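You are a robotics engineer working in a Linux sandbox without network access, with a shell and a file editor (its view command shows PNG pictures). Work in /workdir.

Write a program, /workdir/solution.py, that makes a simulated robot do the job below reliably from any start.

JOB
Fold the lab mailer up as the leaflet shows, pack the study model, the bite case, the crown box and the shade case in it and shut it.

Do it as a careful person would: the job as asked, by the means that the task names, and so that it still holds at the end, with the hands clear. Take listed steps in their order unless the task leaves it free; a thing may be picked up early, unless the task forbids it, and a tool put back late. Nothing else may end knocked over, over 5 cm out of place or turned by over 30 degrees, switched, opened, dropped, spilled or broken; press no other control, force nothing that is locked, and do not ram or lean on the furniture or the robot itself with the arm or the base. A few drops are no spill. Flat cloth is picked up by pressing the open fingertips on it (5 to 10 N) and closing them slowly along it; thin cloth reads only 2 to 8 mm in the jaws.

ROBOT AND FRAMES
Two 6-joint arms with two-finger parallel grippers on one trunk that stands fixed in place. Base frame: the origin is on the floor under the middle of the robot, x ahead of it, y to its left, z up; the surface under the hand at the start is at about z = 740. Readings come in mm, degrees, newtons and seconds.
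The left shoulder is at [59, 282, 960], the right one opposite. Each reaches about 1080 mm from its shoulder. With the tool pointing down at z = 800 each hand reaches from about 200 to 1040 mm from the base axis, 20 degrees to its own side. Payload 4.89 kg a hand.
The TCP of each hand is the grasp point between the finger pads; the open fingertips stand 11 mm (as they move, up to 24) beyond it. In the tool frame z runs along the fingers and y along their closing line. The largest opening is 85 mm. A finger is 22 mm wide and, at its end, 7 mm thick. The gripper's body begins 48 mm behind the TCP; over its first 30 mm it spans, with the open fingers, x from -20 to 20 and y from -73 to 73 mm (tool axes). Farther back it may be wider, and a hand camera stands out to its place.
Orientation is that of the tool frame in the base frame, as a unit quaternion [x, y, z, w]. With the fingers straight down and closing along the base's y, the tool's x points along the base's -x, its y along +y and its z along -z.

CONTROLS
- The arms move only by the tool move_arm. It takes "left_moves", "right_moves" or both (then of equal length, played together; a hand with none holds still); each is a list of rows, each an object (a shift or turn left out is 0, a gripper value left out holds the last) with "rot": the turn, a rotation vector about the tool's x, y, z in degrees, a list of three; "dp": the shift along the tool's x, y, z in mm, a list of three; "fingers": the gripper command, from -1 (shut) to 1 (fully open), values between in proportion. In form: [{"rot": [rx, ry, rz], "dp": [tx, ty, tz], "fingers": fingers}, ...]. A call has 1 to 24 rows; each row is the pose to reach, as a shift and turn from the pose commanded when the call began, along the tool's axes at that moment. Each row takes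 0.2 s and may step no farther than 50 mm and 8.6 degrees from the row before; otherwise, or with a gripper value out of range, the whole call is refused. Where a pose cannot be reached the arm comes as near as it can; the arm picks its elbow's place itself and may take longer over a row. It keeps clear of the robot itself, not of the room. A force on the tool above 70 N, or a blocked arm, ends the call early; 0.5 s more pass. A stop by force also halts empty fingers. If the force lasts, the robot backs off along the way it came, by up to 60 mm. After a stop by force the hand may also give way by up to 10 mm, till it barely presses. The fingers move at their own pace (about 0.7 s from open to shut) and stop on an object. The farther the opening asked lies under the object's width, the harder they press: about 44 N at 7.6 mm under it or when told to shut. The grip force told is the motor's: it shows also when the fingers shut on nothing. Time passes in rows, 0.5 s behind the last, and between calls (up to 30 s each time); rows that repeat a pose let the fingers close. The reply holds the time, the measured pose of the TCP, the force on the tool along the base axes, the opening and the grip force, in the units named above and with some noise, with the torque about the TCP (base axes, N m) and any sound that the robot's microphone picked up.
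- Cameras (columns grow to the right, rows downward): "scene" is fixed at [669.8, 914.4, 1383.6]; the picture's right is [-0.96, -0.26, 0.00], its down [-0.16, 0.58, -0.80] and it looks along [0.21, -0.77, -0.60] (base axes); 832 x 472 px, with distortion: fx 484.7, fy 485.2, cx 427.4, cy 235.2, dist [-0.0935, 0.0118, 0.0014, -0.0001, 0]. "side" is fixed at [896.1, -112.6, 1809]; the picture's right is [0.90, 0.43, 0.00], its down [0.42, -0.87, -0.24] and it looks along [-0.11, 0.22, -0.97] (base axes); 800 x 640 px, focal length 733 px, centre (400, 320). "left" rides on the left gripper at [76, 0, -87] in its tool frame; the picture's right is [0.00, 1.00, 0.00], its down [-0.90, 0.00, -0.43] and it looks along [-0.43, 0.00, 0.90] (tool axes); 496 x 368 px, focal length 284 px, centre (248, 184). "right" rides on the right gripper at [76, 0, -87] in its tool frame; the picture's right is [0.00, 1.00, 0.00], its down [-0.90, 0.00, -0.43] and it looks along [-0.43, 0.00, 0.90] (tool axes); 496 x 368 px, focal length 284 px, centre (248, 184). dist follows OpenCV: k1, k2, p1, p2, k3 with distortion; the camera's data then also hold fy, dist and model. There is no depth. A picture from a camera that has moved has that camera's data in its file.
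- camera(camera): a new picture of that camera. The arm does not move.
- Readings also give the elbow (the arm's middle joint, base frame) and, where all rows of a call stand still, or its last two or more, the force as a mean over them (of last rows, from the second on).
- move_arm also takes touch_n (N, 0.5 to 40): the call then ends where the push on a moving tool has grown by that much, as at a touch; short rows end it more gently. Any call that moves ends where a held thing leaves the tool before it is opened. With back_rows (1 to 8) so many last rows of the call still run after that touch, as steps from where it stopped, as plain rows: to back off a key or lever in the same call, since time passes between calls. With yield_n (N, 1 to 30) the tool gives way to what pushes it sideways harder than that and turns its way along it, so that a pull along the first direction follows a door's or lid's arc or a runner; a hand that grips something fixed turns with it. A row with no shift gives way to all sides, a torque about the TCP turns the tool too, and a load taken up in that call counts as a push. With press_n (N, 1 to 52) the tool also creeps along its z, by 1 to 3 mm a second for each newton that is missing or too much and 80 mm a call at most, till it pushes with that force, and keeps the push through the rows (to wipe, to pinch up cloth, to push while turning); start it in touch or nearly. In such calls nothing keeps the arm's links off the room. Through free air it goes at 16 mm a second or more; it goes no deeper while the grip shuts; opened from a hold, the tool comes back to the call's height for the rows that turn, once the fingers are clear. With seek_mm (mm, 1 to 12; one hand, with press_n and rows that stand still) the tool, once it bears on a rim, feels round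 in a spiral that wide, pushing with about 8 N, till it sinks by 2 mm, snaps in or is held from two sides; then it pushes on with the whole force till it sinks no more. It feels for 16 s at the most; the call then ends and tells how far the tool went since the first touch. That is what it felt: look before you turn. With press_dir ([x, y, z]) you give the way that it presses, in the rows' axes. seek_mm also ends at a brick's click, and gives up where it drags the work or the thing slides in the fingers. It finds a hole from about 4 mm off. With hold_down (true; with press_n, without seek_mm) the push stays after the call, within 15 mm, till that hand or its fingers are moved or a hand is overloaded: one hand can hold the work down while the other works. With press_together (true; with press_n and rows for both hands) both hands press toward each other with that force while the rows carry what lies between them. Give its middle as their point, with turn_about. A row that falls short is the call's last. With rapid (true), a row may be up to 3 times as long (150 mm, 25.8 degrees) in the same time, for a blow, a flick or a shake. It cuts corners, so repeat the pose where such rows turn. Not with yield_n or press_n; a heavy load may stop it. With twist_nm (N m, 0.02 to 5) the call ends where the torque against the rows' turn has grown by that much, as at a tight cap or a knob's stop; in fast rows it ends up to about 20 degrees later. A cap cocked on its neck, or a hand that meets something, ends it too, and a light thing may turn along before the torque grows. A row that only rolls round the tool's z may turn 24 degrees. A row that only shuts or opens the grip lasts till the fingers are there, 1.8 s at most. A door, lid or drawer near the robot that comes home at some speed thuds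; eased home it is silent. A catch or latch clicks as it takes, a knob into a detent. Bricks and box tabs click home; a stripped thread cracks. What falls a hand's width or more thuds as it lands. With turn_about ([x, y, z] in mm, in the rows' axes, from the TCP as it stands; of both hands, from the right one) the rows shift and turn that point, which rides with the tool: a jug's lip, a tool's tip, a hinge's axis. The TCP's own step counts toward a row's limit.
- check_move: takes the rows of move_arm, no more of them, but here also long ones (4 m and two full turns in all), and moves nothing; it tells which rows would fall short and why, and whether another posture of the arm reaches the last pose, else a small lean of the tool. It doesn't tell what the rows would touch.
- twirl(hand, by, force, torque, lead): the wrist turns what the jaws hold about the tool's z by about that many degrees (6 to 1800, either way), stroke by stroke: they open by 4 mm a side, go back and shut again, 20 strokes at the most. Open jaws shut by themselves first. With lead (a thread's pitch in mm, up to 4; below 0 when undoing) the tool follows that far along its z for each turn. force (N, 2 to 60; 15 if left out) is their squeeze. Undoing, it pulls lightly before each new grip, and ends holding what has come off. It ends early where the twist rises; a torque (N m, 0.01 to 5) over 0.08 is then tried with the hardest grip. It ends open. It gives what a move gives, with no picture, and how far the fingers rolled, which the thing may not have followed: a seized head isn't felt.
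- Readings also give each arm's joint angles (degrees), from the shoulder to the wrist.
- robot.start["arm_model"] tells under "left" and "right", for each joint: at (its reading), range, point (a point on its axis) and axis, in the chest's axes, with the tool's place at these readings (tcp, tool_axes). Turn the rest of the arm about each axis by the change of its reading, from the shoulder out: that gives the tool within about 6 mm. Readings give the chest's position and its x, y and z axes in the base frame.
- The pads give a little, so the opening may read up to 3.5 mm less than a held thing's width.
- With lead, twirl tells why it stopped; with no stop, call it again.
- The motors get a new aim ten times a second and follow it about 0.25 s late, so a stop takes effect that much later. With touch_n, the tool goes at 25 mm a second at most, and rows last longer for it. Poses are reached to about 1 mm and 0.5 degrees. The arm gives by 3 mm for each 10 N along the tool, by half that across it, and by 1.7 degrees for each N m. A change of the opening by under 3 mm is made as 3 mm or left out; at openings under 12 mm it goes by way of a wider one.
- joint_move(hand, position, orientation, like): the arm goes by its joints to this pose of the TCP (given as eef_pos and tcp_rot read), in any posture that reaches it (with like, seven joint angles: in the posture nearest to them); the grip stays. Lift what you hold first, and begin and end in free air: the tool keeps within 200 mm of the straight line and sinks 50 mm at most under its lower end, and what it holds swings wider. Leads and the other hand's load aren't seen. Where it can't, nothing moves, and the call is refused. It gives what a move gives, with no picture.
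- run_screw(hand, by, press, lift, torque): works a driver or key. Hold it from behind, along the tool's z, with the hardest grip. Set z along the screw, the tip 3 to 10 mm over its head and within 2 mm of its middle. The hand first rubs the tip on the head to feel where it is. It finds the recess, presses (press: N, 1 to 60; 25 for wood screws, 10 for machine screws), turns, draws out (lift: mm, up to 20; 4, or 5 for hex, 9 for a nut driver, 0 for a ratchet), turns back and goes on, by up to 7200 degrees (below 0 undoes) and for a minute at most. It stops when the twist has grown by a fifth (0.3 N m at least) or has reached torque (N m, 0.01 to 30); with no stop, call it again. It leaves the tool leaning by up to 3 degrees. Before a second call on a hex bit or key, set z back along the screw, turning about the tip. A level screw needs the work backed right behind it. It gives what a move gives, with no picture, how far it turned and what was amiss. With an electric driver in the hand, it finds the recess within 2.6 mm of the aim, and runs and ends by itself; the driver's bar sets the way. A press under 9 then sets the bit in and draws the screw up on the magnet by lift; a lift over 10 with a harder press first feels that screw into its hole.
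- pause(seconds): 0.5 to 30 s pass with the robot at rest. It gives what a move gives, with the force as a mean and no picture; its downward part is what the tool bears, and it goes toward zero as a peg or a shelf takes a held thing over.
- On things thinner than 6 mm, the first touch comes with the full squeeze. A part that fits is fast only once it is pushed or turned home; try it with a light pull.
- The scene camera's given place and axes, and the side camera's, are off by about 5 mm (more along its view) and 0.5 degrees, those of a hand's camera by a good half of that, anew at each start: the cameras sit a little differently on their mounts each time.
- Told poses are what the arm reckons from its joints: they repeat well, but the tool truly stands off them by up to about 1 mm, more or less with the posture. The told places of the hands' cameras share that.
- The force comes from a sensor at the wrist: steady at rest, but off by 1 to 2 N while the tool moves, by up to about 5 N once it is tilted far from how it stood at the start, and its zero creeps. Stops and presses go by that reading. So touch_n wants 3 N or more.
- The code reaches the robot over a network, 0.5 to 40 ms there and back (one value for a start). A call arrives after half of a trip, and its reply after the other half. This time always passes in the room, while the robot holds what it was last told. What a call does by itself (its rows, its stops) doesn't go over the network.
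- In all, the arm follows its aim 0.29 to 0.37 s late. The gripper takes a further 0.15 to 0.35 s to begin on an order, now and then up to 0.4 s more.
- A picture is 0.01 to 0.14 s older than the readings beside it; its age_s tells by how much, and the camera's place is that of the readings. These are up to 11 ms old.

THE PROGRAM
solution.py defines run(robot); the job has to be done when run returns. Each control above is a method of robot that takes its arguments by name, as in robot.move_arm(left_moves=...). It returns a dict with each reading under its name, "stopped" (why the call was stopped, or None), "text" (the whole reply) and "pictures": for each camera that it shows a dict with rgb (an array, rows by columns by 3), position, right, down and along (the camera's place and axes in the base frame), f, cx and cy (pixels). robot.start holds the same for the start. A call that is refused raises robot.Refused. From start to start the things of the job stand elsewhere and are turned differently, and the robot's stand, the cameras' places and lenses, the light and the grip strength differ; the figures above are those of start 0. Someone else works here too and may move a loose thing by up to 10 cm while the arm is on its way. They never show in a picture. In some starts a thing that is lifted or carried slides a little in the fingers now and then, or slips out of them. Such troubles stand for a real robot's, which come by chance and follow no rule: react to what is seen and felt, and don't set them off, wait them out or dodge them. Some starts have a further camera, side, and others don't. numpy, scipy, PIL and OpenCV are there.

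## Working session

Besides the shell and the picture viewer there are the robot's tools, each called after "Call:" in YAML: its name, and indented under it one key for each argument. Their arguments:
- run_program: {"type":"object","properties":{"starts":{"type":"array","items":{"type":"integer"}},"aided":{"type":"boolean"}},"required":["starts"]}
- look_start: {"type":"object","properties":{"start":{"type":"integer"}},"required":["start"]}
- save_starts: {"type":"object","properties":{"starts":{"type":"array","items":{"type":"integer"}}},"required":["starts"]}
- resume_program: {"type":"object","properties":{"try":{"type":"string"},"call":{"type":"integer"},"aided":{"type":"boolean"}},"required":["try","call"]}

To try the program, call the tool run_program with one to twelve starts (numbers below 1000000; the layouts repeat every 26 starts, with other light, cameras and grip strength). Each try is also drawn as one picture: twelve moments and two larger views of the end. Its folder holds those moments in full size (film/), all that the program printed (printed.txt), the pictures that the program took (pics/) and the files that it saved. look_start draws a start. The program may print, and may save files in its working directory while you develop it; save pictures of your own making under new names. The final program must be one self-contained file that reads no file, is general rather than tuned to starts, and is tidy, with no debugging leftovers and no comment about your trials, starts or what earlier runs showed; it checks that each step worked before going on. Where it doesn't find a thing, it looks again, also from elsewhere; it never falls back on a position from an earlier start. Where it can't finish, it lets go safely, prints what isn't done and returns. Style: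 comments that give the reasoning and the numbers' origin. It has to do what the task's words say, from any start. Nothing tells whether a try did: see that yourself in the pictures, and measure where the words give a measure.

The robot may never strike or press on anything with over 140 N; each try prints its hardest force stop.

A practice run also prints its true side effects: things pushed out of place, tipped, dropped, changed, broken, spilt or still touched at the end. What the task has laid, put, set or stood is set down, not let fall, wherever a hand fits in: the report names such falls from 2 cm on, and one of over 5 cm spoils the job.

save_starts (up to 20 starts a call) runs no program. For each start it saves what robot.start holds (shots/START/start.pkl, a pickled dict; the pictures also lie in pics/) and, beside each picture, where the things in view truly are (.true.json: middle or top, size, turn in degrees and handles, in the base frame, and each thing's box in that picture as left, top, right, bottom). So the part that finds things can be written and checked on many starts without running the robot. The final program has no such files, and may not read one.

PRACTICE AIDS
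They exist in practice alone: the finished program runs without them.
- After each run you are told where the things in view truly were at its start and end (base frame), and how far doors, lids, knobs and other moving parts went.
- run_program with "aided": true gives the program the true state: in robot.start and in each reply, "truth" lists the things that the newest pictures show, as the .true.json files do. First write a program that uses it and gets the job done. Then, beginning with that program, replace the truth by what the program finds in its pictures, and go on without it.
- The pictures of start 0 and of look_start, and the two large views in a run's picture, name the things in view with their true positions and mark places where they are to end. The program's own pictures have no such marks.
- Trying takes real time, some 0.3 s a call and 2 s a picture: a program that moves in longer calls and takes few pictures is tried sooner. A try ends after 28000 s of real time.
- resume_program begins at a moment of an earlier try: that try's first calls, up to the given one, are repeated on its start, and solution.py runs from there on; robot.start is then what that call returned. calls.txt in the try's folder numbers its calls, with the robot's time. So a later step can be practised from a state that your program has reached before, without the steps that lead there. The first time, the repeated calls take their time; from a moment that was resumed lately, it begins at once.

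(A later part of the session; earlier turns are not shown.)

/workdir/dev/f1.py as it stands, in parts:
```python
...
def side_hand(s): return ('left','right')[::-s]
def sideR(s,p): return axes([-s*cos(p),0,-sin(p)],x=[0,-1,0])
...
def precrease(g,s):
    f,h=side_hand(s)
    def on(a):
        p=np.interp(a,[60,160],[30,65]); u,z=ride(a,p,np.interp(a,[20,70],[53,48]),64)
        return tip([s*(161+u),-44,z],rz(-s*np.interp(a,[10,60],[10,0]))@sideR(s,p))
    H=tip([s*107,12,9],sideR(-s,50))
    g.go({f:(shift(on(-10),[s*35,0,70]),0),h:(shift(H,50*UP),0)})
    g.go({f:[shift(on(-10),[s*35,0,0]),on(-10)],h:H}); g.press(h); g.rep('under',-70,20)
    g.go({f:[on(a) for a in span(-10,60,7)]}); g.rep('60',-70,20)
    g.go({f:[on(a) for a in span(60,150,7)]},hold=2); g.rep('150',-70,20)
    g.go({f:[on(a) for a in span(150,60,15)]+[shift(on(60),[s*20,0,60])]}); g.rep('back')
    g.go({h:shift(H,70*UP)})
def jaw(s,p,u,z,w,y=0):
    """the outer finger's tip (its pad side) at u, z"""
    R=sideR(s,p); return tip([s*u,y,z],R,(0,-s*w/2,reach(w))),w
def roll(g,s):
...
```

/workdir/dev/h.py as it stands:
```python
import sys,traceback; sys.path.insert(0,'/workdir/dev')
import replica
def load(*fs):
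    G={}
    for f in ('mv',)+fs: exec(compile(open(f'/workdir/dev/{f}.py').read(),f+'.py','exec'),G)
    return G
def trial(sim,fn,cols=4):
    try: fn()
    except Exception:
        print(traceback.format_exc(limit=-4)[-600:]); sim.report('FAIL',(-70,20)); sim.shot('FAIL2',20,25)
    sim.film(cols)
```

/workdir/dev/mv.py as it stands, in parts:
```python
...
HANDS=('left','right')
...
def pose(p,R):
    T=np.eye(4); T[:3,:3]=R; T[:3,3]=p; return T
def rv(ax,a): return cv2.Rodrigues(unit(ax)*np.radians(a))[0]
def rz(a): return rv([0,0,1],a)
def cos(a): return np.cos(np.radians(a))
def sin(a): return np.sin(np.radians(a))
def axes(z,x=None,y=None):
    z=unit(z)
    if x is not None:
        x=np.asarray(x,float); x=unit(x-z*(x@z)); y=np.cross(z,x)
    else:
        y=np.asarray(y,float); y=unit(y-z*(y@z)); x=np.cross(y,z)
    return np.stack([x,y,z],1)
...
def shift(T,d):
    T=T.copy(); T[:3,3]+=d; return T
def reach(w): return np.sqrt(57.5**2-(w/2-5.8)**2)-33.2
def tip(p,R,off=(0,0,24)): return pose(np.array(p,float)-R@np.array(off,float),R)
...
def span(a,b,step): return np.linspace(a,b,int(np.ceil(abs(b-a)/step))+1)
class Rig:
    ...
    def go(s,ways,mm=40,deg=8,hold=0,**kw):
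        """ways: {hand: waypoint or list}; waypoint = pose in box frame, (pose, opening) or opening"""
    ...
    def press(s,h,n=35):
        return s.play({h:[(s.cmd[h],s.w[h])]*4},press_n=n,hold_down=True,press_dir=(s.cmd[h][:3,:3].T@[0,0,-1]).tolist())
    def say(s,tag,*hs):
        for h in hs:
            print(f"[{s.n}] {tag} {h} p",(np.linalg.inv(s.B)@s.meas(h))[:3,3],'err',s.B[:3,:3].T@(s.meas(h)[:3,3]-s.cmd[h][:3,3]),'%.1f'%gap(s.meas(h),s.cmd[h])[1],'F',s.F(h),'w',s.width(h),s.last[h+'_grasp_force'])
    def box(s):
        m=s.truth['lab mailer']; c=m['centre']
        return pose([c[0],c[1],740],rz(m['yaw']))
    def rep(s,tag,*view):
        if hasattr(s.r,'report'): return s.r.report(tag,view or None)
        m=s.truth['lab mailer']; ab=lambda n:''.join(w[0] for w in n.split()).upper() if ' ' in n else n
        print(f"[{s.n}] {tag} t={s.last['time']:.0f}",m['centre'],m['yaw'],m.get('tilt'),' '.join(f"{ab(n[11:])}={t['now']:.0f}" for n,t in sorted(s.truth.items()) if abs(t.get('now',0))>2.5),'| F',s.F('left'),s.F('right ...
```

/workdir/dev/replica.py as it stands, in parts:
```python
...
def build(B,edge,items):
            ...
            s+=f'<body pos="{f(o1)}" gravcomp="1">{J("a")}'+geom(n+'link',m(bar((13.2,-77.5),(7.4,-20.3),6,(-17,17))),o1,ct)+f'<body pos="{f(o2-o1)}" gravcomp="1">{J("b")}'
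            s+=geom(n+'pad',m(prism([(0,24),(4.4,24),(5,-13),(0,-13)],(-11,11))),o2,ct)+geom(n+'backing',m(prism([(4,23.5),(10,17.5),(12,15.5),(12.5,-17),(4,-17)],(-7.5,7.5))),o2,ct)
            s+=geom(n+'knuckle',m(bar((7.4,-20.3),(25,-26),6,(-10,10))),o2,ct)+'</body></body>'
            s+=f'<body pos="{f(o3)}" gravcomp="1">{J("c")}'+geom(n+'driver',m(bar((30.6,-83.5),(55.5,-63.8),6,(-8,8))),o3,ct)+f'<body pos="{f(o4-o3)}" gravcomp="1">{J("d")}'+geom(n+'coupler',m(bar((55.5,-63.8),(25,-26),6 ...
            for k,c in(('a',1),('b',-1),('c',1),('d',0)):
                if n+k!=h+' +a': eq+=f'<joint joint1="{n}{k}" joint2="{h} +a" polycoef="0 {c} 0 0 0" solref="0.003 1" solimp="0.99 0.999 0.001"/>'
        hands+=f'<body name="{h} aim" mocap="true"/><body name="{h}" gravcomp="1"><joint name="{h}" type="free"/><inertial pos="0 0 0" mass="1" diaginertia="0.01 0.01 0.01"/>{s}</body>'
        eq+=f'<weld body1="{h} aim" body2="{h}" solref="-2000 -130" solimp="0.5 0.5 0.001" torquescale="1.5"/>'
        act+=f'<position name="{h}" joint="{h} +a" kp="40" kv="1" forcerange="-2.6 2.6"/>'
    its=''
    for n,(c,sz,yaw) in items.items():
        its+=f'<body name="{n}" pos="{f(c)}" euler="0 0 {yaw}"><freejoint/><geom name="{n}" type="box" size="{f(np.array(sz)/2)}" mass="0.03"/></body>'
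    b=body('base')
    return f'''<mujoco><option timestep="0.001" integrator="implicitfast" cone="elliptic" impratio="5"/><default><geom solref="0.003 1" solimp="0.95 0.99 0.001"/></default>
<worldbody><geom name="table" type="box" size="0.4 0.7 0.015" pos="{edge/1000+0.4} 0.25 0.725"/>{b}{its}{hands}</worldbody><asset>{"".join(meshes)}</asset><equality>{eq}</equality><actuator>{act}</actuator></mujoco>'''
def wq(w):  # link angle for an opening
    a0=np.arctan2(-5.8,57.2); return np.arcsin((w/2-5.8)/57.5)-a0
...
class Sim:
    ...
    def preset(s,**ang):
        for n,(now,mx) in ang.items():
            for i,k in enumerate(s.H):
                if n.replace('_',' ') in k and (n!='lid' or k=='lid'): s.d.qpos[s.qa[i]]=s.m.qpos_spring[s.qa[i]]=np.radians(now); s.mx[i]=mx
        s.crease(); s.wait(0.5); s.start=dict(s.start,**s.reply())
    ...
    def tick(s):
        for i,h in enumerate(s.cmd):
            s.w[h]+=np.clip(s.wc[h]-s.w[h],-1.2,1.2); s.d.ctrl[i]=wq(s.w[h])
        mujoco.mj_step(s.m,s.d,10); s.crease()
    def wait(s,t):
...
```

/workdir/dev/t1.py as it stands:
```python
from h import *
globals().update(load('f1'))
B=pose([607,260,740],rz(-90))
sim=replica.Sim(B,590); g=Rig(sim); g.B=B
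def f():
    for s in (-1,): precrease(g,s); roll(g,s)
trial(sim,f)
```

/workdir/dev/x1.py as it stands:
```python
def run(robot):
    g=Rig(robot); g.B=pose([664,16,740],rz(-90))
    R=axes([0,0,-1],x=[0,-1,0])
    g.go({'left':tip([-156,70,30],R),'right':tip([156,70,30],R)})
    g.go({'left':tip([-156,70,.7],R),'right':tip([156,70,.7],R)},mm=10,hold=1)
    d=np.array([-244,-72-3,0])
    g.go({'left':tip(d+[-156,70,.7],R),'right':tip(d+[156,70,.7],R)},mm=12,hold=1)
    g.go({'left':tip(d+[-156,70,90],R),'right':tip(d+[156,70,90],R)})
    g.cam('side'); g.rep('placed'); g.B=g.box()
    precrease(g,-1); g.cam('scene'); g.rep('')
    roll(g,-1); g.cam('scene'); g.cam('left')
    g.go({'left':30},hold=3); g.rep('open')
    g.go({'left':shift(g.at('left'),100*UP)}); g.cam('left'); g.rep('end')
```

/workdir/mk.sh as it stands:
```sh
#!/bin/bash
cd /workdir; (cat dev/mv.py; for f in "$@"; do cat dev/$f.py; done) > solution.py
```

```bash
cd /workdir && sed -i "s/if hasattr(s.r,'report')/if type(s.r).__name__=='Sim'/" dev/mv.py && python - <<'E'
s=open('/workdir/dev/x1.py').read()
s=s.replace("70,.7]","70,-.8]").replace("mm=12,hold=1)","mm=10,hold=1); g.say('','left','right')").replace("g.rep('placed'); g.B=g.box()","g.rep('placed'); g.B=g.box(); assert g.B[0,3]<598")
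open('/workdir/dev/x1.py','w').write(s)
s=open('/workdir/dev/f1.py').read()
s=s.replace("rz(-s*np.interp(a,[10,60],[10,0]))","rz(-s*np.interp(a,[10,60],[12,0]))")
open('/workdir/dev/f1.py','w').write(s)
E
sed -i 's/rz(-s\*np.interp(a,\[10,60\],\[12,0\]))@sideR(s,p)/rv([-s*cos(p),0,-sin(p)],s*0)@rz(-s*np.interp(a,[10,60],[12,0]))@sideR(s,p)/' dev/f1.py; python - <<'E'
import sys; sys.path.insert(0,'/workdir/dev')
from h import *
globals().update(load('f1'))
print(rz(12)@sideR(-1,30))
E
grep -n "rz(-s" dev/f1.py; python dev/t1.py | head -2
```

```text
[[ 0.2 -0.5  0.8]
 [-1.  -0.1  0.2]
 [ 0.  -0.9 -0.5]]
17:        return tip([s*(161+u),-44,z],rv([-s*cos(p),0,-sin(p)],s*0)@rz(-s*np.interp(a,[10,60],[12,0]))@sideR(s,p))
== under t=6 [606.9 260.3 741.4] yaw -90.0 
     touch: L housing > table 4, R pad > L outer wall 18
```

```bash
cd /workdir && sed -i 's/rv(\[-s\*cos(p),0,-sin(p)\],s\*0)@//; s/on(-10)/on(-5)/g; s/span(-10,60,7)/span(-5,60,7)/; s/\[60,160\],\[30,65\]/[60,160],[35,65]/' dev/f1.py; python dev/t1.py | head -4; ./mk.sh f1 x1
```

```text
== under t=6 [606.9 260.3 741.4] yaw -90.0 
     touch: R pad > L outer wall 18
== 60 t=8 [607.3 260.3 741.4] yaw -89.8 LOW=0/5 LWT=52/52 LIW=8/11
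     touch: R pad > L outer wall 19, L backing > L inner wall 3
```

Call:
resume_program:
  try: "011_start23"
  call: 4
  aided: true

```text
start 23: the program ran to its end; ended at 67 s after 29 calls; force stops 0; side effects: lab mailer is still touched; picture: runs/016_start23/film.png
truly, at the start (base frame, mm): lab mailer middle [737.0, 18.0, 741.0], turned -109.0 degrees; study model middle [789.0, -324.0, 759.0], turned -22.0 degrees; lab mailer inside top [741.0, 17.0, 743.0], turned -109.0 degrees; bite case middle [868.0, -357.0, 758.0], turned -22.0 degrees; crown box middle [816.0, -250.0, 756.0], turned -22.0 degrees; shade case middle [896.0, -287.0, 755.0], turned -22.0 degrees; lab mailer front wall middle [655.0, 46.0, 741.0], turned to 0.0 degrees (shut 90.0, open 0.0); lab mailer left front ear middle [695.0, 159.0, 741.0], turned to -0.0 degrees (shut 90.0, open 0.0); lab mailer right front ear middle [618.0, -68.0, 741.0], turned to -0.0 degrees (shut 90.0, open 0.0); lab mailer left outer wall middle [779.0, 140.0, 741.0], turned to -0.0 degrees (shut 90.0, open 0.0); lab mailer right inner wall middle [675.0, -168.0, 741.0], turned to 0.0 degrees (shut 90.0, open 0.0); lab mailer left wall top middle [789.0, 172.0, 741.0], turned to 0.0 degrees (shut 90.0, open 0.0); lab mailer left inner wall middle [800.0, 204.0, 741.0], turned to 0.0 degrees (shut 90.0, open 0.0); lab mailer right outer wall middle [696.0, -104.0, 741.0], turned to -0.0 degrees (shut 90.0, open 0.0); lab mailer right wall top middle [685.0, -136.0, 741.0], turned to 0.0 degrees (shut 90.0, open 0.0); lab mailer back wall middle [820.0, -10.0, 741.0], turned to -0.0 degrees (shut 90.0, open 0.0)
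truly, at the end (base frame, mm): lab mailer middle [589.0, 259.0, 741.0], turned -90.0 degrees; study model middle [789.0, -324.0, 759.0], turned -22.0 degrees; lab mailer inside top [593.0, 259.0, 743.0], turned -90.0 degrees; bite case middle [868.0, -357.0, 758.0], turned -22.0 degrees; crown box middle [816.0, -250.0, 756.0], turned -22.0 degrees; shade case middle [896.0, -287.0, 755.0], turned -22.0 degrees; lab mailer left inner wall middle [590.0, 367.0, 811.0], turned to 1.5 degrees (shut 90.0, open 0.0); lab mailer back wall middle [677.0, 258.0, 741.0], turned to -0.0 degrees (shut 90.0, open 0.0); lab mailer right outer wall middle [589.0, 130.0, 742.0], turned to 0.0 degrees (shut 90.0, open 0.0); lab mailer front wall middle [503.0, 259.0, 741.0], turned to -0.1 degrees (shut 90.0, open 0.0); lab mailer left wall top middle [590.0, 393.0, 791.0], turned to 90.5 degrees (shut 90.0, open 0.0); lab mailer right back ear middle [675.0, 138.0, 742.0], turned to 0.0 degrees (shut 90.0, open 0.0); lab mailer left outer wall middle [590.0, 376.0, 765.0], turned to 50.6 degrees (shut 90.0, open 0.0); lab mailer right front ear middle [503.0, 139.0, 741.0], turned to 0.0 degrees (shut 90.0, open 0.0); lab mailer right wall top middle [589.0, 96.0, 742.0], turned to 0.0 degrees (shut 90.0, open 0.0); lab mailer right inner wall middle [589.0, 63.0, 742.0], turned to 0.0 degrees (shut 90.0, open 0.0)
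truly, parts that move: lab mailer front wall turns from 90 (shut) to 0 (open) degrees: 0 at the start, -0.1 to 0 on the way, -0.1 at the end; lab mailer left front ear turns from 90 (shut) to 0 (open) degrees: -0 at the start, -0 to -0 on the way, 0 at the end; lab mailer right front ear turns from 90 (shut) to 0 (open) degrees: -0 at the start, -0 to -0 on the way, 0 at the end; lab mailer left outer wall turns from 90 (shut) to 0 (open) degrees: -0 at the start, -0 to 89.4 on the way, 50.6 at the end; lab mailer right inner wall turns from 90 (shut) to 0 (open) degrees: 0 at the start, 0 to 0 on the way, 0 at the end; lab mailer left wall top turns from 90 (shut) to 0 (open) degrees: 0 at the start, 0 to 154.5 on the way, 90.5 at the end; lab mailer left inner wall turns from 90 (shut) to 0 (open) degrees: 0 at the start, -2.6 to 14.3 on the way, 1.5 at the end; lab mailer right outer wall turns from 90 (shut) to 0 (open) degrees: -0 at the start, -0 to -0 on the way, 0 at the end
[4]  left p [-399.6   -5.6   24.4] err [ 0.4 -0.6  1.2] 0.3 F [0.3 0.1 0. ] w 0.0 20.4
[4]  right p [-88.1  -6.5  24. ] err [-0.1 -1.5  0.8] 0.1 F [1.1 1.  2.9] w 0.0 18.3
[6] placed t=21 [589.0, 258.0, 742.0] -90.0 0  | F [ 0.5 -0.   0. ] [ 0.   0.  -0.4] 0.0 0.0
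[9] under t=26 [589.0, 258.0, 742.0] -90.0 0  | F [-2.9  2.2 -0.4] [ 2.4 -7.4 32.5] 0.0 0.0
[10] 60 t=29 [589.0, 258.0, 742.0] -90.0 0 LIW=14 LOW=11 LWT=29 | F [-4.7  1.3 -0.2] [ 4.5 -7.4 35.9] 0.0 0.0
[11] 150 t=34 [589.0, 258.0, 742.0] -90.0 0 LIW=9 LWT=140 | F [-1.3  0.8  1.5] [ 3.8 -6.3 36. ] 0.0 0.0
[12] back t=36 [589.0, 258.0, 742.0] -90.0 0 LWT=75 | F [-2.4  2.2  0.6] [ 2.8 -6.1 35.6] 0.0 0.0
[14]  t=38 [589.0, 258.0, 742.0] -90.0 0 LWT=75 | F [-2.6  2.   0.8] [-2.4 -1.5  1.2] 0.0 0.0
[17] under t=44 [589.0, 259.0, 741.0] -90.0 0 LWT=75 | F [-3.7  2.8  1.2] [ 2.  -8.6 35.3] 85.2 0.0
[18] half t=46 [589.0, 259.0, 741.0] -90.0 0 LOW=41 LWT=75 | F [-4.9  1.3 -0.7] [ 2.7 -9.1 36.2] 85.2 0.0
[19] up t=48 [589.0, 259.0, 741.0] -90.0 0 LOW=86 LWT=75 | F [-3.6  2.2 -0.4] [ 1.4 -8.3 35.1] 85.2 0.0
[20] narrow t=51 [589.0, 259.0, 741.0] -90.0 0 LOW=86 LWT=75 | F [-2.6  1.8  0.9] [ 1.8 -8.1 35.3] 52.8 0.0
[21] vertical t=53 [589.0, 259.0, 741.0] -90.0 0 LIW=3 LOW=89 LWT=104 | F [-0.7 -0.7  1. ] [ 1.2 -8.2 35.1] 52.4 0.0
[22] down t=57 [589.0, 259.0, 741.0] -90.0 0 LIW=6 LOW=89 LWT=133 | F [-0.5 -0.3  1.6] [ 1.4 -8.  35.1] 33.2 0.0
[23] 16 t=61 [589.0, 259.0, 741.0] -90.0 0 LIW=3 LOW=87 LWT=149 | F [ 4.6  2.1 -1.5] [ 1.4 -7.9 35.3] 22.0 0.0
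[24] shut t=62 [589.0, 259.0, 741.0] -90.0 0 LIW=-3 LOW=86 LWT=154 | F [ 6.5  2.2 -1.3] [ 1.3 -7.9 35.1] 21.2 0.0
[27] open t=65 [589.0, 259.0, 741.0] -90.0 0 LIW=4 LOW=82 LWT=141 | F [ 0.2 -0.7 -0.1] [ 1.2 -7.5 35.1] 30.4 0.0
[29] end t=67 [589.0, 259.0, 741.0] -90.0 0 LOW=51 LWT=90 | F [-0.5  0.1 -0.2] [ 1.6 -7.5 35.1] 30.0 0.0
```

```bash
cd /workdir
sed -i 's/H=tip(\[s\*107,12,9\]/H=tip([s*115,12,9]/; s/span(60,150,7)/span(60,143,7)/; s/span(150,60,15)/span(143,60,15)/' dev/f1.py
cat > dev/t1.py <<'E'
from h import *
globals().update(load('f1'))
B=pose([607,260,740],rz(-90))
wall,ear=float(sys.argv[1]),float(sys.argv[2])
sim=replica.Sim(B,590)
sim.preset(front_wall=(wall,135),back_wall=(wall,135),ear=(ear,170),wall_top=(76,140))
g=Rig(sim); g.B=B
def f():
    roll(g,-1)
trial(sim,f)
E
python dev/t1.py 79 93
```

```text
== under t=7 [615.5 257.7 741.4] yaw -87.3 FW=70/135 BW=91/135 LFE=93/170 LBE=93/170 LWT=76/140 RFE=95/170 RBE=87/170 RWT=76/140
     touch: R coupler > R back ear 26, R coupler > R front ear 10, R housing > lid 1, R pad > base 18
== half t=9 [616.1 257.5 741.4] yaw -87.3 FW=69/135 BW=91/135 LFE=93/170 LBE=93/170 LOW=37/37 LWT=76/140 RFE=94/170 RBE=80/170 RWT=76/140
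     touch: R pad > base 21, R coupler > R front ear 8, R coupler > R back ear 17, R housing > lid 1, L pad > L outer wall 4
== up t=10 [616.5 257.3 741.5] yaw -87.5 FW=68/135 BW=91/135 LFE=96/170 LBE=93/170 LOW=84/84 LWT=75/140 RFE=94/170 RBE=77/170 RWT=76/140
     touch: R pad > base 22, R coupler > R front ear 7, R coupler > R back ear 10, L pad > L outer wall 5, R housing > lid 1
== narrow t=13 [616.6 256.9 741.5] yaw -87.5 FW=68/135 BW=91/135 LFE=95/170 LBE=93/170 LOW=83/85 LWT=76/140 RFE=95/170 RBE=76/170 RWT=76/140
     touch: R pad > base 21, R coupler > R front ear 5, R coupler > R back ear 7, L pad > L outer wall 5, R housing > lid 2
== vertical t=15 [616.7 256.9 741.3] yaw -87.6 FW=68/135 BW=91/135 LFE=118/170 LBE=94/170 LOW=91/91 LWT=47/140 LIW=58/58 RFE=95/170 RBE=77/170 RWT=76/140
     touch: R pad > base 22, R coupler > R front ear 5, R housing > lid 1, R coupler > R back ear 6, L pad > L outer wall 4, L pad > L inner wall 29
== down t=18 [616.9 258.4 741.3] yaw -87.6 FW=66/135 BW=91/135 LFE=88/170 LBE=93/170 LOW=88/91 LWT=44/140 LIW=103/103 RFE=92/170 RBE=75/170 RWT=76/140
     touch: R pad > base 20, R coupler > R front ear 5, R coupler > R back ear 7, L pad > L inner wall 29, R housing > lid 1, L pad > L outer wall 5
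== 16 t=21 [617.  259.8 741.5] yaw -87.7 FW=65/135 BW=90/135 LFE=89/170 LBE=89/170 LOW=89/91 LWT=47/140 LIW=119/119 RFE=91/170 RBE=73/170 RWT=76/140
     touch: R pad > base 20, R coupler > R front ear 5, R coupler > R back ear 6, L pad > L inner wall 10, L pad > L outer wall 8
== shut t=23 [616.9 260.  741.5] yaw -87.7 FW=65/135 BW=90/135 LFE=90/170 LBE=89/170 LOW=90/91 LWT=51/140 LIW=127/127 RFE=90/170 RBE=72/170 RWT=76/140
     touch: R pad > base 20, R coupler > R front ear 4, R coupler > R back ear 6, L pad > L outer wall 18, L pad > L inner wall 16
```

View /workdir/v/sim.png

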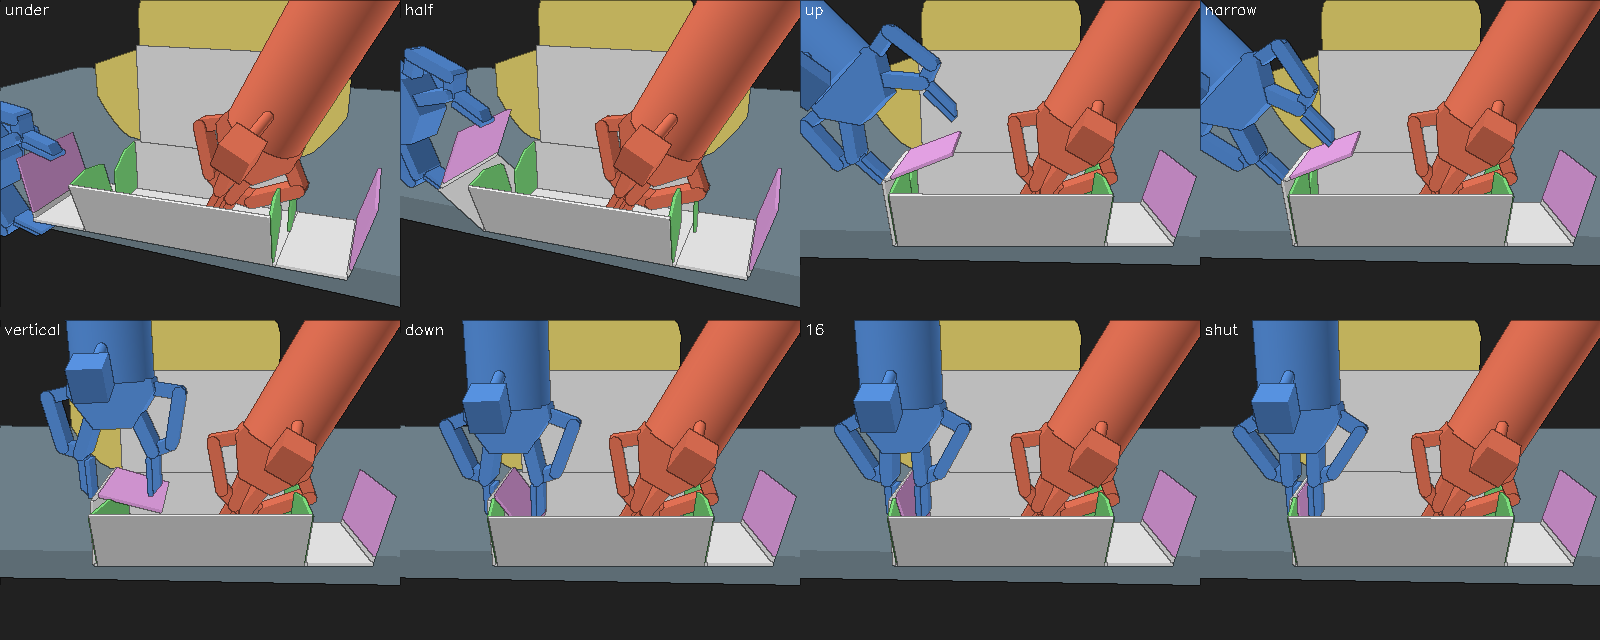

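```bash
cd /workdir && python - <<'E'
s=open('dev/f1.py').read()
a=s.index('def jaw(')
s=s[:a]+'''LEAN=rv([1,0,0],9)
def jaw(s,p,u,z,w,y=0,lean=1):
    """the outer finger's tip (its pad side) at u, z"""
    R=rv([1,0,0],9*lean)@sideR(s,p); return tip([s*u,y,z],R,(0,-s*w/2,reach(w))),w
def clamp(g,s):
    f,h=side_hand(s); R=LEAN@sideR(s,90)
    at=lambda z,u=95:tip([s*u,1-z*.0,z],R)
    g.go({f:[(at(90,92),44),at(24,92)]}); g.go({f:[(at(24,94),20),(at(24),0)]},hold=4); g.rep('ears pinched',0,15)
    g.go({f:at(9)},mm=3,hold=2); g.rep('ears down',0,15)
    g.press(f,25); g.rep('pressed')
def roll(g,s):
    f,h=side_hand(s)
    def lift(a,p,w,y,r=47):
        d=1.4+max(0,(61-r)*np.tan(np.radians(p-a)))
        return jaw(s,p,98.3+r*cos(a)+d*sin(a),1.4+r*sin(a)-d*cos(a),w,y,np.clip(a/90,0,1))
    A=lift(-6,15,85,-44)
    g.go({f:[(shift(A[0],[s*60,0,60]),85),shift(A[0],[s*60,0,0]),A]}); g.rep('under',-70,20)
    way=[lift(a,np.interp(a,[0,90],[15,45]),85,np.interp(a,[25,75],[-44,0])) for a in span(-6,88,7)]
    g.go({f:way[:8]}); g.rep('half',-70,20)
    g.go({f:way[8:]}); g.rep('up',-90,35)
    g.go({f:[jaw(s,45,101.5,48,w) for w in span(85,52,4)]}); g.rep('narrow')
    g.go({f:[jaw(s,p,100.5,48,52) for p in span(45,90,6)]}); g.rep('vertical',-90,35)
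    g.go({f:[jaw(s,90,100,z,w) for z,w in zip(np.linspace(48,28,7),np.linspace(52,34,7))]},mm=2.5); g.rep('down',-90,35)
    g.go({f:[jaw(s,90,100,28,w) for w in span(34,16,3)]},mm=1,hold=2); g.rep('16',-90,35)
    g.go({f:jaw(s,90,98,28,6)},hold=5); g.rep('shut',-90,35)
'''
open('dev/f1.py','w').write(s)
E
sed -i 's/    roll(g,-1)/    clamp(g,1); roll(g,-1)/' dev/t1.py; python dev/t1.py 79 93
```

```text
== ears pinched t=5 [607.  260.1 741.5] yaw -90.0 FW=79/135 BW=78/135 LFE=93/170 LBE=93/170 LWT=76/140 RFE=90/170 RBE=90/170 RWT=76/140
     touch: R pad > R back ear 3, R pad > R front ear 2
== ears down t=7 [606.9 260.  741.5] yaw -90.0 FW=89/135 BW=89/135 LFE=93/170 LBE=93/170 LWT=76/140 RFE=90/170 RBE=90/170 RWT=76/140
     touch: R pad > R front ear 3, R pad > R back ear 3
== pressed t=8 [606.7 260.  741.4] yaw -90.0 FW=89/135 BW=91/135 LFE=93/170 LBE=93/170 LWT=76/140 RFE=90/170 RBE=90/170 RWT=76/140
     touch: R pad > R front ear 2, R pad > R back ear 3, R pad > base 6, R pad > R outer wall 3
== under t=11 [606.5 260.  741.4] yaw -90.0 FW=88/135 BW=89/135 LFE=93/170 LBE=93/170 LWT=76/140 RFE=90/170 RBE=90/170 RWT=76/140
     touch: R pad > base 7, R pad > R front ear 2, R pad > R back ear 3, R pad > R outer wall 4
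== half t=13 [609.9 259.4 746.6] yaw -91.9 FW=88/135 BW=89/135 LFE=93/170 LBE=93/170 LOW=26/26 LWT=76/140 RFE=91/170 RBE=92/170 ROW=3/3 RWT=76/140
     touch: R pad > base 24, R pad > R front ear 6, R pad > R back ear 10, R pad > R outer wall 7, L pad > L outer wall 4
== up t=15 [614.5 258.5 742.3] yaw -94.6 FW=86/135 BW=88/135 LFE=93/170 LBE=93/170 LOW=86/86 LWT=77/140 RFE=91/170 RBE=92/170 ROW=1/3 RWT=76/140
     touch: R pad > base 25, R pad > R front ear 5, R pad > R back ear 10, L pad > L outer wall 5, R pad > R outer wall 4
== narrow t=17 [609.  259.4 741.4] yaw -91.2 FW=84/135 BW=87/135 LFE=93/170 LBE=93/170 LOW=86/88 LWT=77/140 RFE=90/170 RBE=91/170 ROW=0/3 RWT=76/140
     touch: R pad > base 14, R pad > R front ear 3, R pad > R back ear 9, L pad > L outer wall 3, R pad > R outer wall 6
== vertical t=19 [607.4 259.6 741.4] yaw -90.2 FW=86/135 BW=86/135 LFE=91/170 LBE=91/170 LOW=89/89 LWT=96/140 LIW=16/17 RFE=90/170 RBE=90/170 ROW=0/3 RWT=76/140
     touch: R pad > base 10, R pad > R front ear 4, R pad > R back ear 7, L pad > L outer wall 3, R pad > R outer wall 6, L pad > L inner wall 5
== down t=22 [607.1 260.  741.4] yaw -90.1 FW=86/135 BW=86/135 LFE=90/170 LBE=90/170 LOW=90/91 LWT=99/140 LIW=46/46 RFE=90/170 RBE=90/170 ROW=0/3 RWT=76/140
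     touch: R pad > base 7, R pad > R front ear 4, R pad > R back ear 6, L pad > L outer wall 7, L pad > L inner wall 4, R pad > R outer wall 4
== 16 t=26 [606.7 260.2 741.4] yaw -89.9 FW=86/135 BW=86/135 LFE=89/170 LBE=89/170 LOW=89/91 LWT=97/140 LIW=71/71 RFE=90/170 RBE=90/170 ROW=0/3 RWT=76/140
     touch: R pad > base 7, R pad > R front ear 2, R pad > R back ear 4, L pad > L inner wall 3, R pad > R outer wall 5, L pad > L outer wall 6
   (latched left [-89.8   0.    1.3] )
== shut t=27 [606.6 260.2 741.4] yaw -89.9 FW=86/135 BW=86/135 LFE=91/170 LBE=91/170 LOW=90/91 LWT=90/140 LIW=90/91 RFE=90/170 RBE=90/170 ROW=0/3 RWT=76/140
     touch: R pad > base 6, R pad > R front ear 2, R pad > R back ear 3, L pad > L outer wall 9, L pad > L inner wall 11, R pad > R outer wall 5
```

```bash
cd /workdir && python - <<'E'
s=open('dev/replica.py').read()
s=s.replace('''kp="40" kv="1" forcerange="-2.6 2.6"''','''kp="90" kv="1.5" forcerange="-5 5"''')
s=s.replace('''armature="0.002" damping="0.1"/>\'''','''armature="0.002" damping="0.1" {"range=%s0 90%s solreflimit=%s0.003 1%s solimplimit=%s0.99 0.999 0.001%s"%(("\\x22",)*6) if k=="a" else ""}/>\'''')
s=s.replace("s.d.ctrl[i]=wq(s.w[h])\n","s.d.ctrl[i]=wq(s.w[h]-(8 if s.w[h]<.1 else 0))\n")
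s=s.replace("/.06,1)","/.114,1)")
open('dev/replica.py','w').write(s)
E
cat > dev/f1.py <<'E'
X,Y,UP=np.eye(3)
EDGE=-17
def side_hand(s): return HANDS[::-s]
def sideR(s,p,lean=0): return rv(X,lean)@axes([-s*cos(p),0,-sin(p)],x=-Y)
def frontR(p): return axes([0,cos(p),-sin(p)],y=-X)
FINGER=np.array([(i*x,j*y,-b) for b in np.arange(0,46.) for i in(1,-1) for j in(1,-1)
    for x,y in((11,4.4),(7.5,np.interp(b,[0,6.5,8.5],[4.4,10,12])),(17,13)) if x<17 or b>=38])
def ride(point,normal,to_edge,depth,R):
    Q=FINGER@R.T; Q=Q[Q@to_edge<=depth]
    return tip(point+normal*(1.4-(Q@normal).min()),R)
def hold(g,h,x,y,R,n=35):
    T=tip([x,y,5.5-(FINGER@R.T)[:,2].min()],R)
    g.go({h:[(shift(T,(90-T[2,3]+24)*UP),0),shift(T,15*UP),T]}); g.press(h,n)
def back_wall(g):
    R=sideR(-1,37); RH=frontR(28)
    def on(a):
        u=np.array([0,cos(a),sin(a)]); n=np.array([0,sin(a),-cos(a)])
        return ride([-124,56.5,1.4]+u*np.interp(a,[20,90],[129,122]),n,-X,16,R)
    def seesaw(a): return tip([25,EDGE-85*cos(a),3-85*sin(a)],RH,(11,0,24))
    low=tip([-124,185.5,7],R)
    g.go({'left':(shift(low,[-45,0,70]),0),'right':(shift(seesaw(0),60*UP),0)})
    g.go({'left':shift(low,-45*X),'right':shift(seesaw(0),4*UP)})
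    g.go({'right':[seesaw(a) for a in span(0,12,2)]},hold=2); g.rep('seesaw',-160,15,600,(0,60,40))
    g.go({'left':low},mm=15)
    g.go({'right':[seesaw(a) for a in span(12,-6,3)]}); g.rep('rests',-160,15,600,(0,60,40))
    T=tip([25,2,5.5],RH,(11,0,24))
    g.go({'right':[shift(T,[0,-30,30]),shift(T,12*UP),T]},mm=20); g.press('right'); g.rep('held',-160,15,600,(0,60,40))
    g.go({'left':[on(a) for a in span(10,70,6)]}); g.rep('70',-160,15,600,(0,60,80))
    g.go({'left':[on(a) for a in span(70,135,6)]},hold=2); g.rep('135',-170,10,600,(0,0,80))
    for k in range(2):
        g.go({'left':[on(a) for a in np.r_[span(135,72,12),span(72,135,9)]]},hold=2); g.rep('again')
    g.go({'left':[on(a) for a in span(135,62,10)]+[shift(on(62),-60*X)]}); g.rep('back')
def front_wall(g):
    def on(a):
        u=np.array([0,-cos(a),sin(a)]); n=np.array([0,-sin(a),-cos(a)])
        return ride([35,-56.5,1.4]+u*48,n,u,13,frontR(np.interp(a,[70,135],[28,45])))
    g.go({'right':[shift(g.at('right'),[0,-20,20]),shift(on(-5),[0,-40,60]),shift(on(-5),-40*Y)],'left':[shift(g.at('left'),[0,-200,20])]})
    hold(g,'left',-45,12,sideR(-1,65,8))
    g.go({'right':on(-5)}); g.rep('under',-20,20)
    g.go({'right':[on(a) for a in span(-5,135,7)]},hold=2); g.rep('135',-20,20)
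    for k in range(2):
        g.go({'right':[on(a) for a in np.r_[span(135,66,14),span(66,135,10)]]},hold=2); g.rep('again')
    g.go({'right':[on(a) for a in span(135,60,12)]+[shift(on(60),[0,-30,40])]}); g.rep('front')
def ear(g,s,t,wall=76):
    f,h=side_hand(s)
    up=np.array([0,t*cos(wall),sin(wall)]); out=np.array([0,t*sin(wall),-cos(wall)])
    def on(a):
        u=s*X*cos(a)-out*sin(a); n=s*X*sin(a)+out*cos(a)
        p=np.interp(a,[40,100,170],[45,55,72]); lean=np.interp(a,[0,90,170],[15,0,-24])
        r=np.interp(a,[60,90,130],[42,38,42])
        return ride([s*95,t*56.5,1.4]+u*r+up*13,n,u,53.5-r,sideR(s,p,-t*lean))
    A=on(-14)
    g.go({f:[shift(A,[s*45,0,45]),A]}); g.rep('at ear',-90+s*50,30)
    g.go({f:[on(a) for a in span(-14,90,9)]}); g.rep('90',-90+s*50,30)
    g.go({f:[on(a) for a in span(90,178,8)]},hold=3); g.rep('178',-90+s*50,50)
    g.go({f:[on(a) for a in span(178,70,14)]+[shift(on(70),[s*40,0,50])]}); g.rep('ear')
def ears(g,s):
    f,h=side_hand(s)
    g.go({f:(tip([s*190,-60,130],sideR(s,55)),0),h:(tip([-s*60,-20,110],sideR(-s,88,10)),0)})
    hold(g,h,-s*50,5,sideR(-s,88,10))
    ear(g,s,1); ear(g,s,-1)
def jaw(s,p,u,z,w,y=0,lean=9,inner=False):
    return tip([s*u,y,z],sideR(s,p,lean),(0,(s if inner else -s)*w/2,reach(w))),w
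def clamp(g,s):
    f,h=side_hand(s); R=sideR(s,90,9)
    at=lambda z,u=95:tip([s*u,1,z],R)
    g.go({f:[(at(90,94),44),at(18,94)]}); g.go({f:[(at(18,94),20),(at(18),0)]},hold=4); g.rep('ears pinched',0,15)
    g.go({f:at(5)},mm=3,hold=2); g.rep('ears down',0,15)
def roll(g,s):
    f,h=side_hand(s)
    def lift(a):
        u=np.array([s*cos(a),0,sin(a)]); n=np.array([s*sin(a),0,-cos(a)]); r=np.interp(a,[25,90],[114,106])
        R=rz(-s*np.interp(a,[5,40],[12,0]))@sideR(s,np.interp(a,[20,90],[35,25]),np.interp(a,[30,90],[0,9]))
        return ride([s*98.3,np.interp(a,[15,70],[-44,0]),1.4]+u*r,n,u,127-r,R)
    g.go({f:[(shift(lift(-4),[s*35,0,90]),0),shift(lift(-4),s*35*X),lift(-4)]}); g.rep('under',-70,20)
    g.go({f:[lift(a) for a in span(-4,94,6)]}); g.rep('up',-90,25)
    z0=1.4+106; u0=100
    g.go({f:[jaw(s,25,u0,z0,w,inner=True) for w in span(4,52,8)]},hold=2); g.rep('opened',-90,25)
    def over(b):
        p=np.interp(b,[0,60,115],[25,48,90]); r=45
        return jaw(s,p,98.3-r*sin(b)+3*cos(b),62.4+r*cos(b)+3*sin(b),52,inner=True)
    g.go({f:[over(b) for b in span(0,60,7)]}); g.rep('60',-90,25)
    g.go({f:[jaw(s,p,100.5,48,52) for p in span(50,90,6)]}); g.rep('vertical',-90,35)
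    g.go({f:[jaw(s,90,100,z,w) for z,w in zip(np.linspace(48,28,7),np.linspace(52,34,7))]},mm=2.5); g.rep('down',-90,35)
    g.go({f:[jaw(s,90,100,28,w) for w in span(34,16,3)]},mm=1,hold=2); g.rep('16',-90,35)
    g.go({f:jaw(s,90,98,28,6)},hold=5); g.rep('shut',-90,35)
E
cat > dev/t1.py <<'E'
from h import *
globals().update(load('f1'))
B=pose([607,260,740],rz(-90))
sim=replica.Sim(B,590)
g=Rig(sim); g.B=B
def f():
    back_wall(g); front_wall(g)
trial(sim,f)
E
python dev/t1.py
```

```text
== seesaw t=6 [606.4 260.  744.7] yaw -90.0 
     touch: 
== rests t=9 [606.5 260.  744.4] yaw -90.0 
     touch: L backing > L lid wing 0
== held t=12 [607.  259.8 741.4] yaw -90.2 BW=9/9 lid=5/5 LLW=8/8
     touch: L backing > L lid wing 3, R pad > base 14
== 70 t=14 [607.2 259.6 741.4] yaw -90.6 BW=65/65 lid=5/7 LLW=6/11
     touch: R pad > base 18, L backing > L lid wing 4, L backing > table 47, L pad > L lid wing 2
== 135 t=17 [606.5 259.6 741.3] yaw -90.1 BW=126/126 lid=11/11 LBE=-4/4 LLW=10/11 RBE=-4/4
     touch: R pad > base 13, L pad > L lid wing 3
== again t=21 [605.9 259.6 741.3] yaw -89.6 BW=125/126 lid=10/11 LBE=-4/4 LLW=10/11 RBE=-4/4
     touch: R pad > base 12, L pad > L lid wing 3
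== again t=25 [605.4 259.6 741.3] yaw -89.1 BW=125/126 lid=10/11 LBE=-4/4 LLW=10/11 RBE=-4/4
     touch: R pad > base 10, L pad > L lid wing 3
== back t=27 [605.2 259.6 741.4] yaw -89.0 BW=71/126 lid=-0/11 LBE=-0/4 LLW=-0/11 RBE=-0/4
     touch: R pad > base 10, L pad > L lid wing 3
== under t=35 [605.2 259.6 741.3] yaw -88.8 BW=71/126 lid=-0/11 LBE=-0/4 LLW=-0/11 RBE=-0/4
     touch: R pad > base 9, L pad > base 44
== 135 t=40 [613.8 259.1 741.4] yaw -84.9 FW=130/133 BW=71/126 lid=-0/11 LFE=-7/9 LBE=-0/4 LLW=-0/11 RFE=-7/9 RBE=-0/4
     touch: L pad > base 46, R pad > front wall 15
== again t=43 [616.5 259.4 741.4] yaw -83.6 FW=128/133 BW=71/126 lid=-0/11 LFE=-5/9 LBE=-0/4 LLW=-0/11 RFE=-5/9 RBE=-0/4
     touch: L pad > base 41, R pad > front wall 12
== again t=47 [618.3 259.6 741.4] yaw -82.6 FW=126/133 BW=71/126 lid=-0/11 LFE=-4/9 LBE=-0/4 LLW=-0/11 RFE=-4/9 RBE=-0/4
     touch: L pad > base 41, R pad > front wall 10
== front t=49 [618.8 259.7 741.4] yaw -82.3 FW=77/133 BW=71/126 lid=-0/11 LFE=-0/9 LBE=-0/4 LLW=-0/11 RFE=-0/9 RBE=-0/4
     touch: L pad > base 40, R pad > front wall 8
```

View /workdir/v/sim.png

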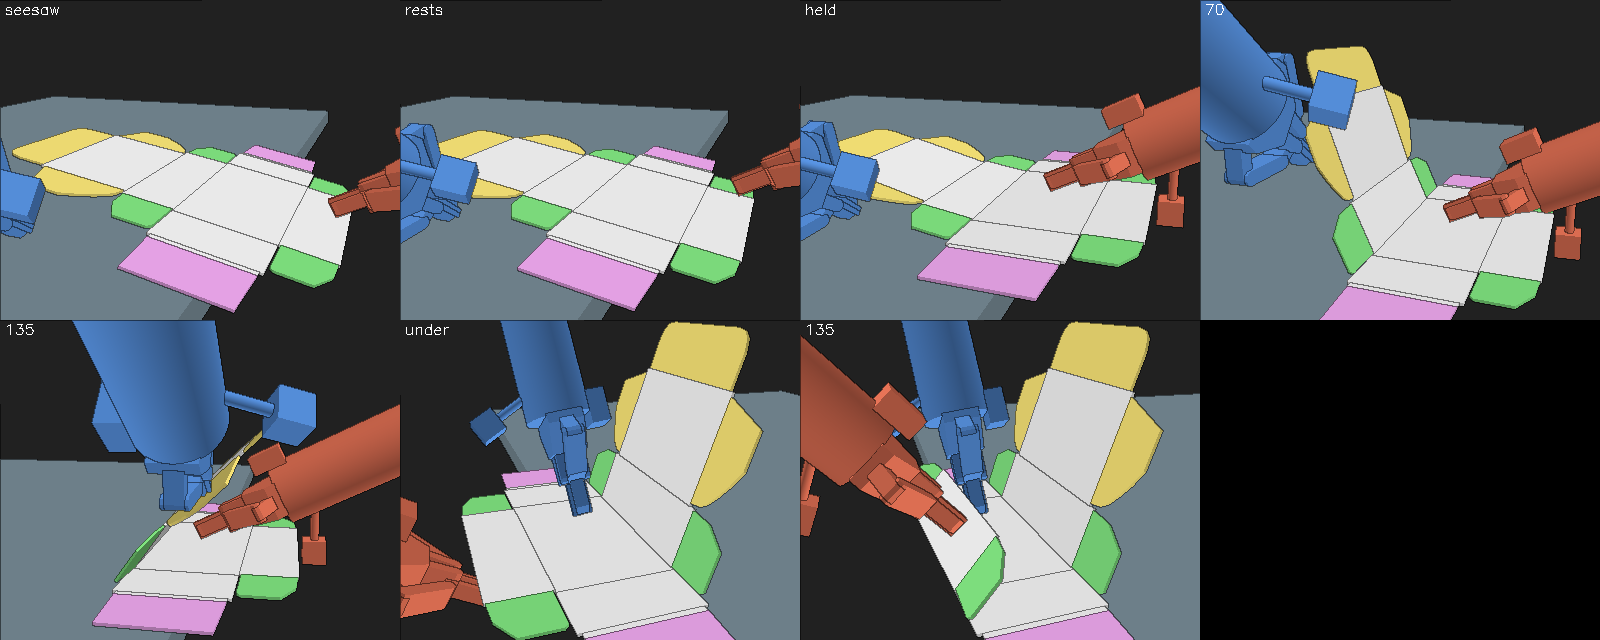

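```bash
cd /workdir && sed -i 's/impratio="5"/impratio="20"/' dev/replica.py && python - <<'E'
s=open('dev/f1.py').read()
s=s.replace("span(10,70,6)","span(14,70,6)").replace("ride([35,-56.5,1.4]","ride([24,-56.5,1.4]").replace("hold(g,'left',-45,12,sideR(-1,65,8))","hold(g,'left',14,14,rz(-12)@sideR(-1,43,0))")
open('dev/f1.py','w').write(s)
s=open('dev/t1.py').read()
s=s.replace("back_wall(g); front_wall(g)","back_wall(g); front_wall(g); sim.frames=sim.frames[-2:]; ears(g,1); ears(g,-1)")
open('dev/t1.py','w').write(s)
E
python dev/t1.py | tail -n +15
```

```text
== back t=27 [605.7 259.8 741.4] yaw -89.3 BW=71/126 lid=-0/11 LBE=-0/4 LLW=-0/11 RBE=-0/4
     touch: R pad > base 11, L pad > L lid wing 3
== under t=33 [605.6 259.8 741.3] yaw -89.4 BW=59/126 lid=-0/11 LBE=-0/4 LLW=-0/11 RBE=-0/4
     touch: R pad > base 9, L housing > lid 1, L pad > base 13, L backing > base 5
     WARN: L upper/R w3 9
== 135 t=38 [606.2 259.7 741.3] yaw -89.3 FW=136/136 BW=59/126 lid=-0/11 LFE=-11/11 LBE=-0/4 LLW=-0/11 RFE=-11/11 RBE=-0/4
     touch: L pad > base 19, L backing > base 12, L housing > lid 1, R pad > front wall 9
== again t=42 [606.7 259.6 741.3] yaw -89.2 FW=136/136 BW=60/126 lid=-0/11 LFE=-11/11 LBE=-0/4 LLW=-0/11 RFE=-11/11 RBE=-0/4
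     touch: L pad > base 16, L backing > base 10, R pad > front wall 9, L housing > lid 1
== again t=45 [607.1 259.6 741.4] yaw -89.2 FW=136/136 BW=60/126 lid=-0/11 LFE=-11/11 LBE=-0/4 LLW=-0/11 RFE=-11/11 RBE=-0/4
     touch: L pad > base 17, L backing > base 10, R pad > front wall 9, L housing > lid 1
== front t=48 [607.1 259.6 741.3] yaw -89.2 FW=79/136 BW=60/126 lid=-0/11 LFE=-0/11 LBE=-0/4 LLW=-0/11 RFE=-0/11 RBE=-0/4
     touch: L pad > base 17, L backing > base 10, R pad > front wall 9, L housing > lid 1
== at ear t=54 [608.  260.  741.4] yaw -88.8 FW=79/136 BW=71/126 lid=-0/11 LFE=-0/11 LBE=-0/4 LLW=-0/11 RFE=-0/11 RBE=-0/4
     touch: L pad > base 25, L backing > base 5, L housing > lid 1, R pad > table 39
  STOP 25 the force on the tool passed its limit
aceback (most recent call last):
  File "f1.py", line 61, in ears
    ear(g,s,1); ear(g,s,-1)
    ~~~^^^^^^^
  File "f1.py", line 54, in ear
    g.go({f:[on(a) for a in span(-14,90,9)]}); g.rep('90',-90+s*50,30)
    ~~~~^^^^^^^^^^^^^^^^^^^^^^^^^^^^^^^^^^^^^
  File "mv.py", line 87, in go
    return s.play(paths,**kw)
           ~~~~~~^^^^^^^^^^^^
  File "mv.py", line 70, in play
    if 'limit' in rep['stopped'] or 'blocked' in rep['stopped']: raise SystemError('force stop')
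                                                                 ^^^^^^^^^^^^^^^^^^^^^^^^^^^^^^^
SystemError: force stop

== FAIL t=55 [608.1 260.1 741.4] yaw -88.7 FW=79/136 BW=72/126 lid=-0/11 LFE=-0/11 LBE=-0/4 LLW=-0/11 RFE=-0/11 RBE=2/4
     touch: R pad > table 52, L pad > base 24, R pad > R back ear 1
```

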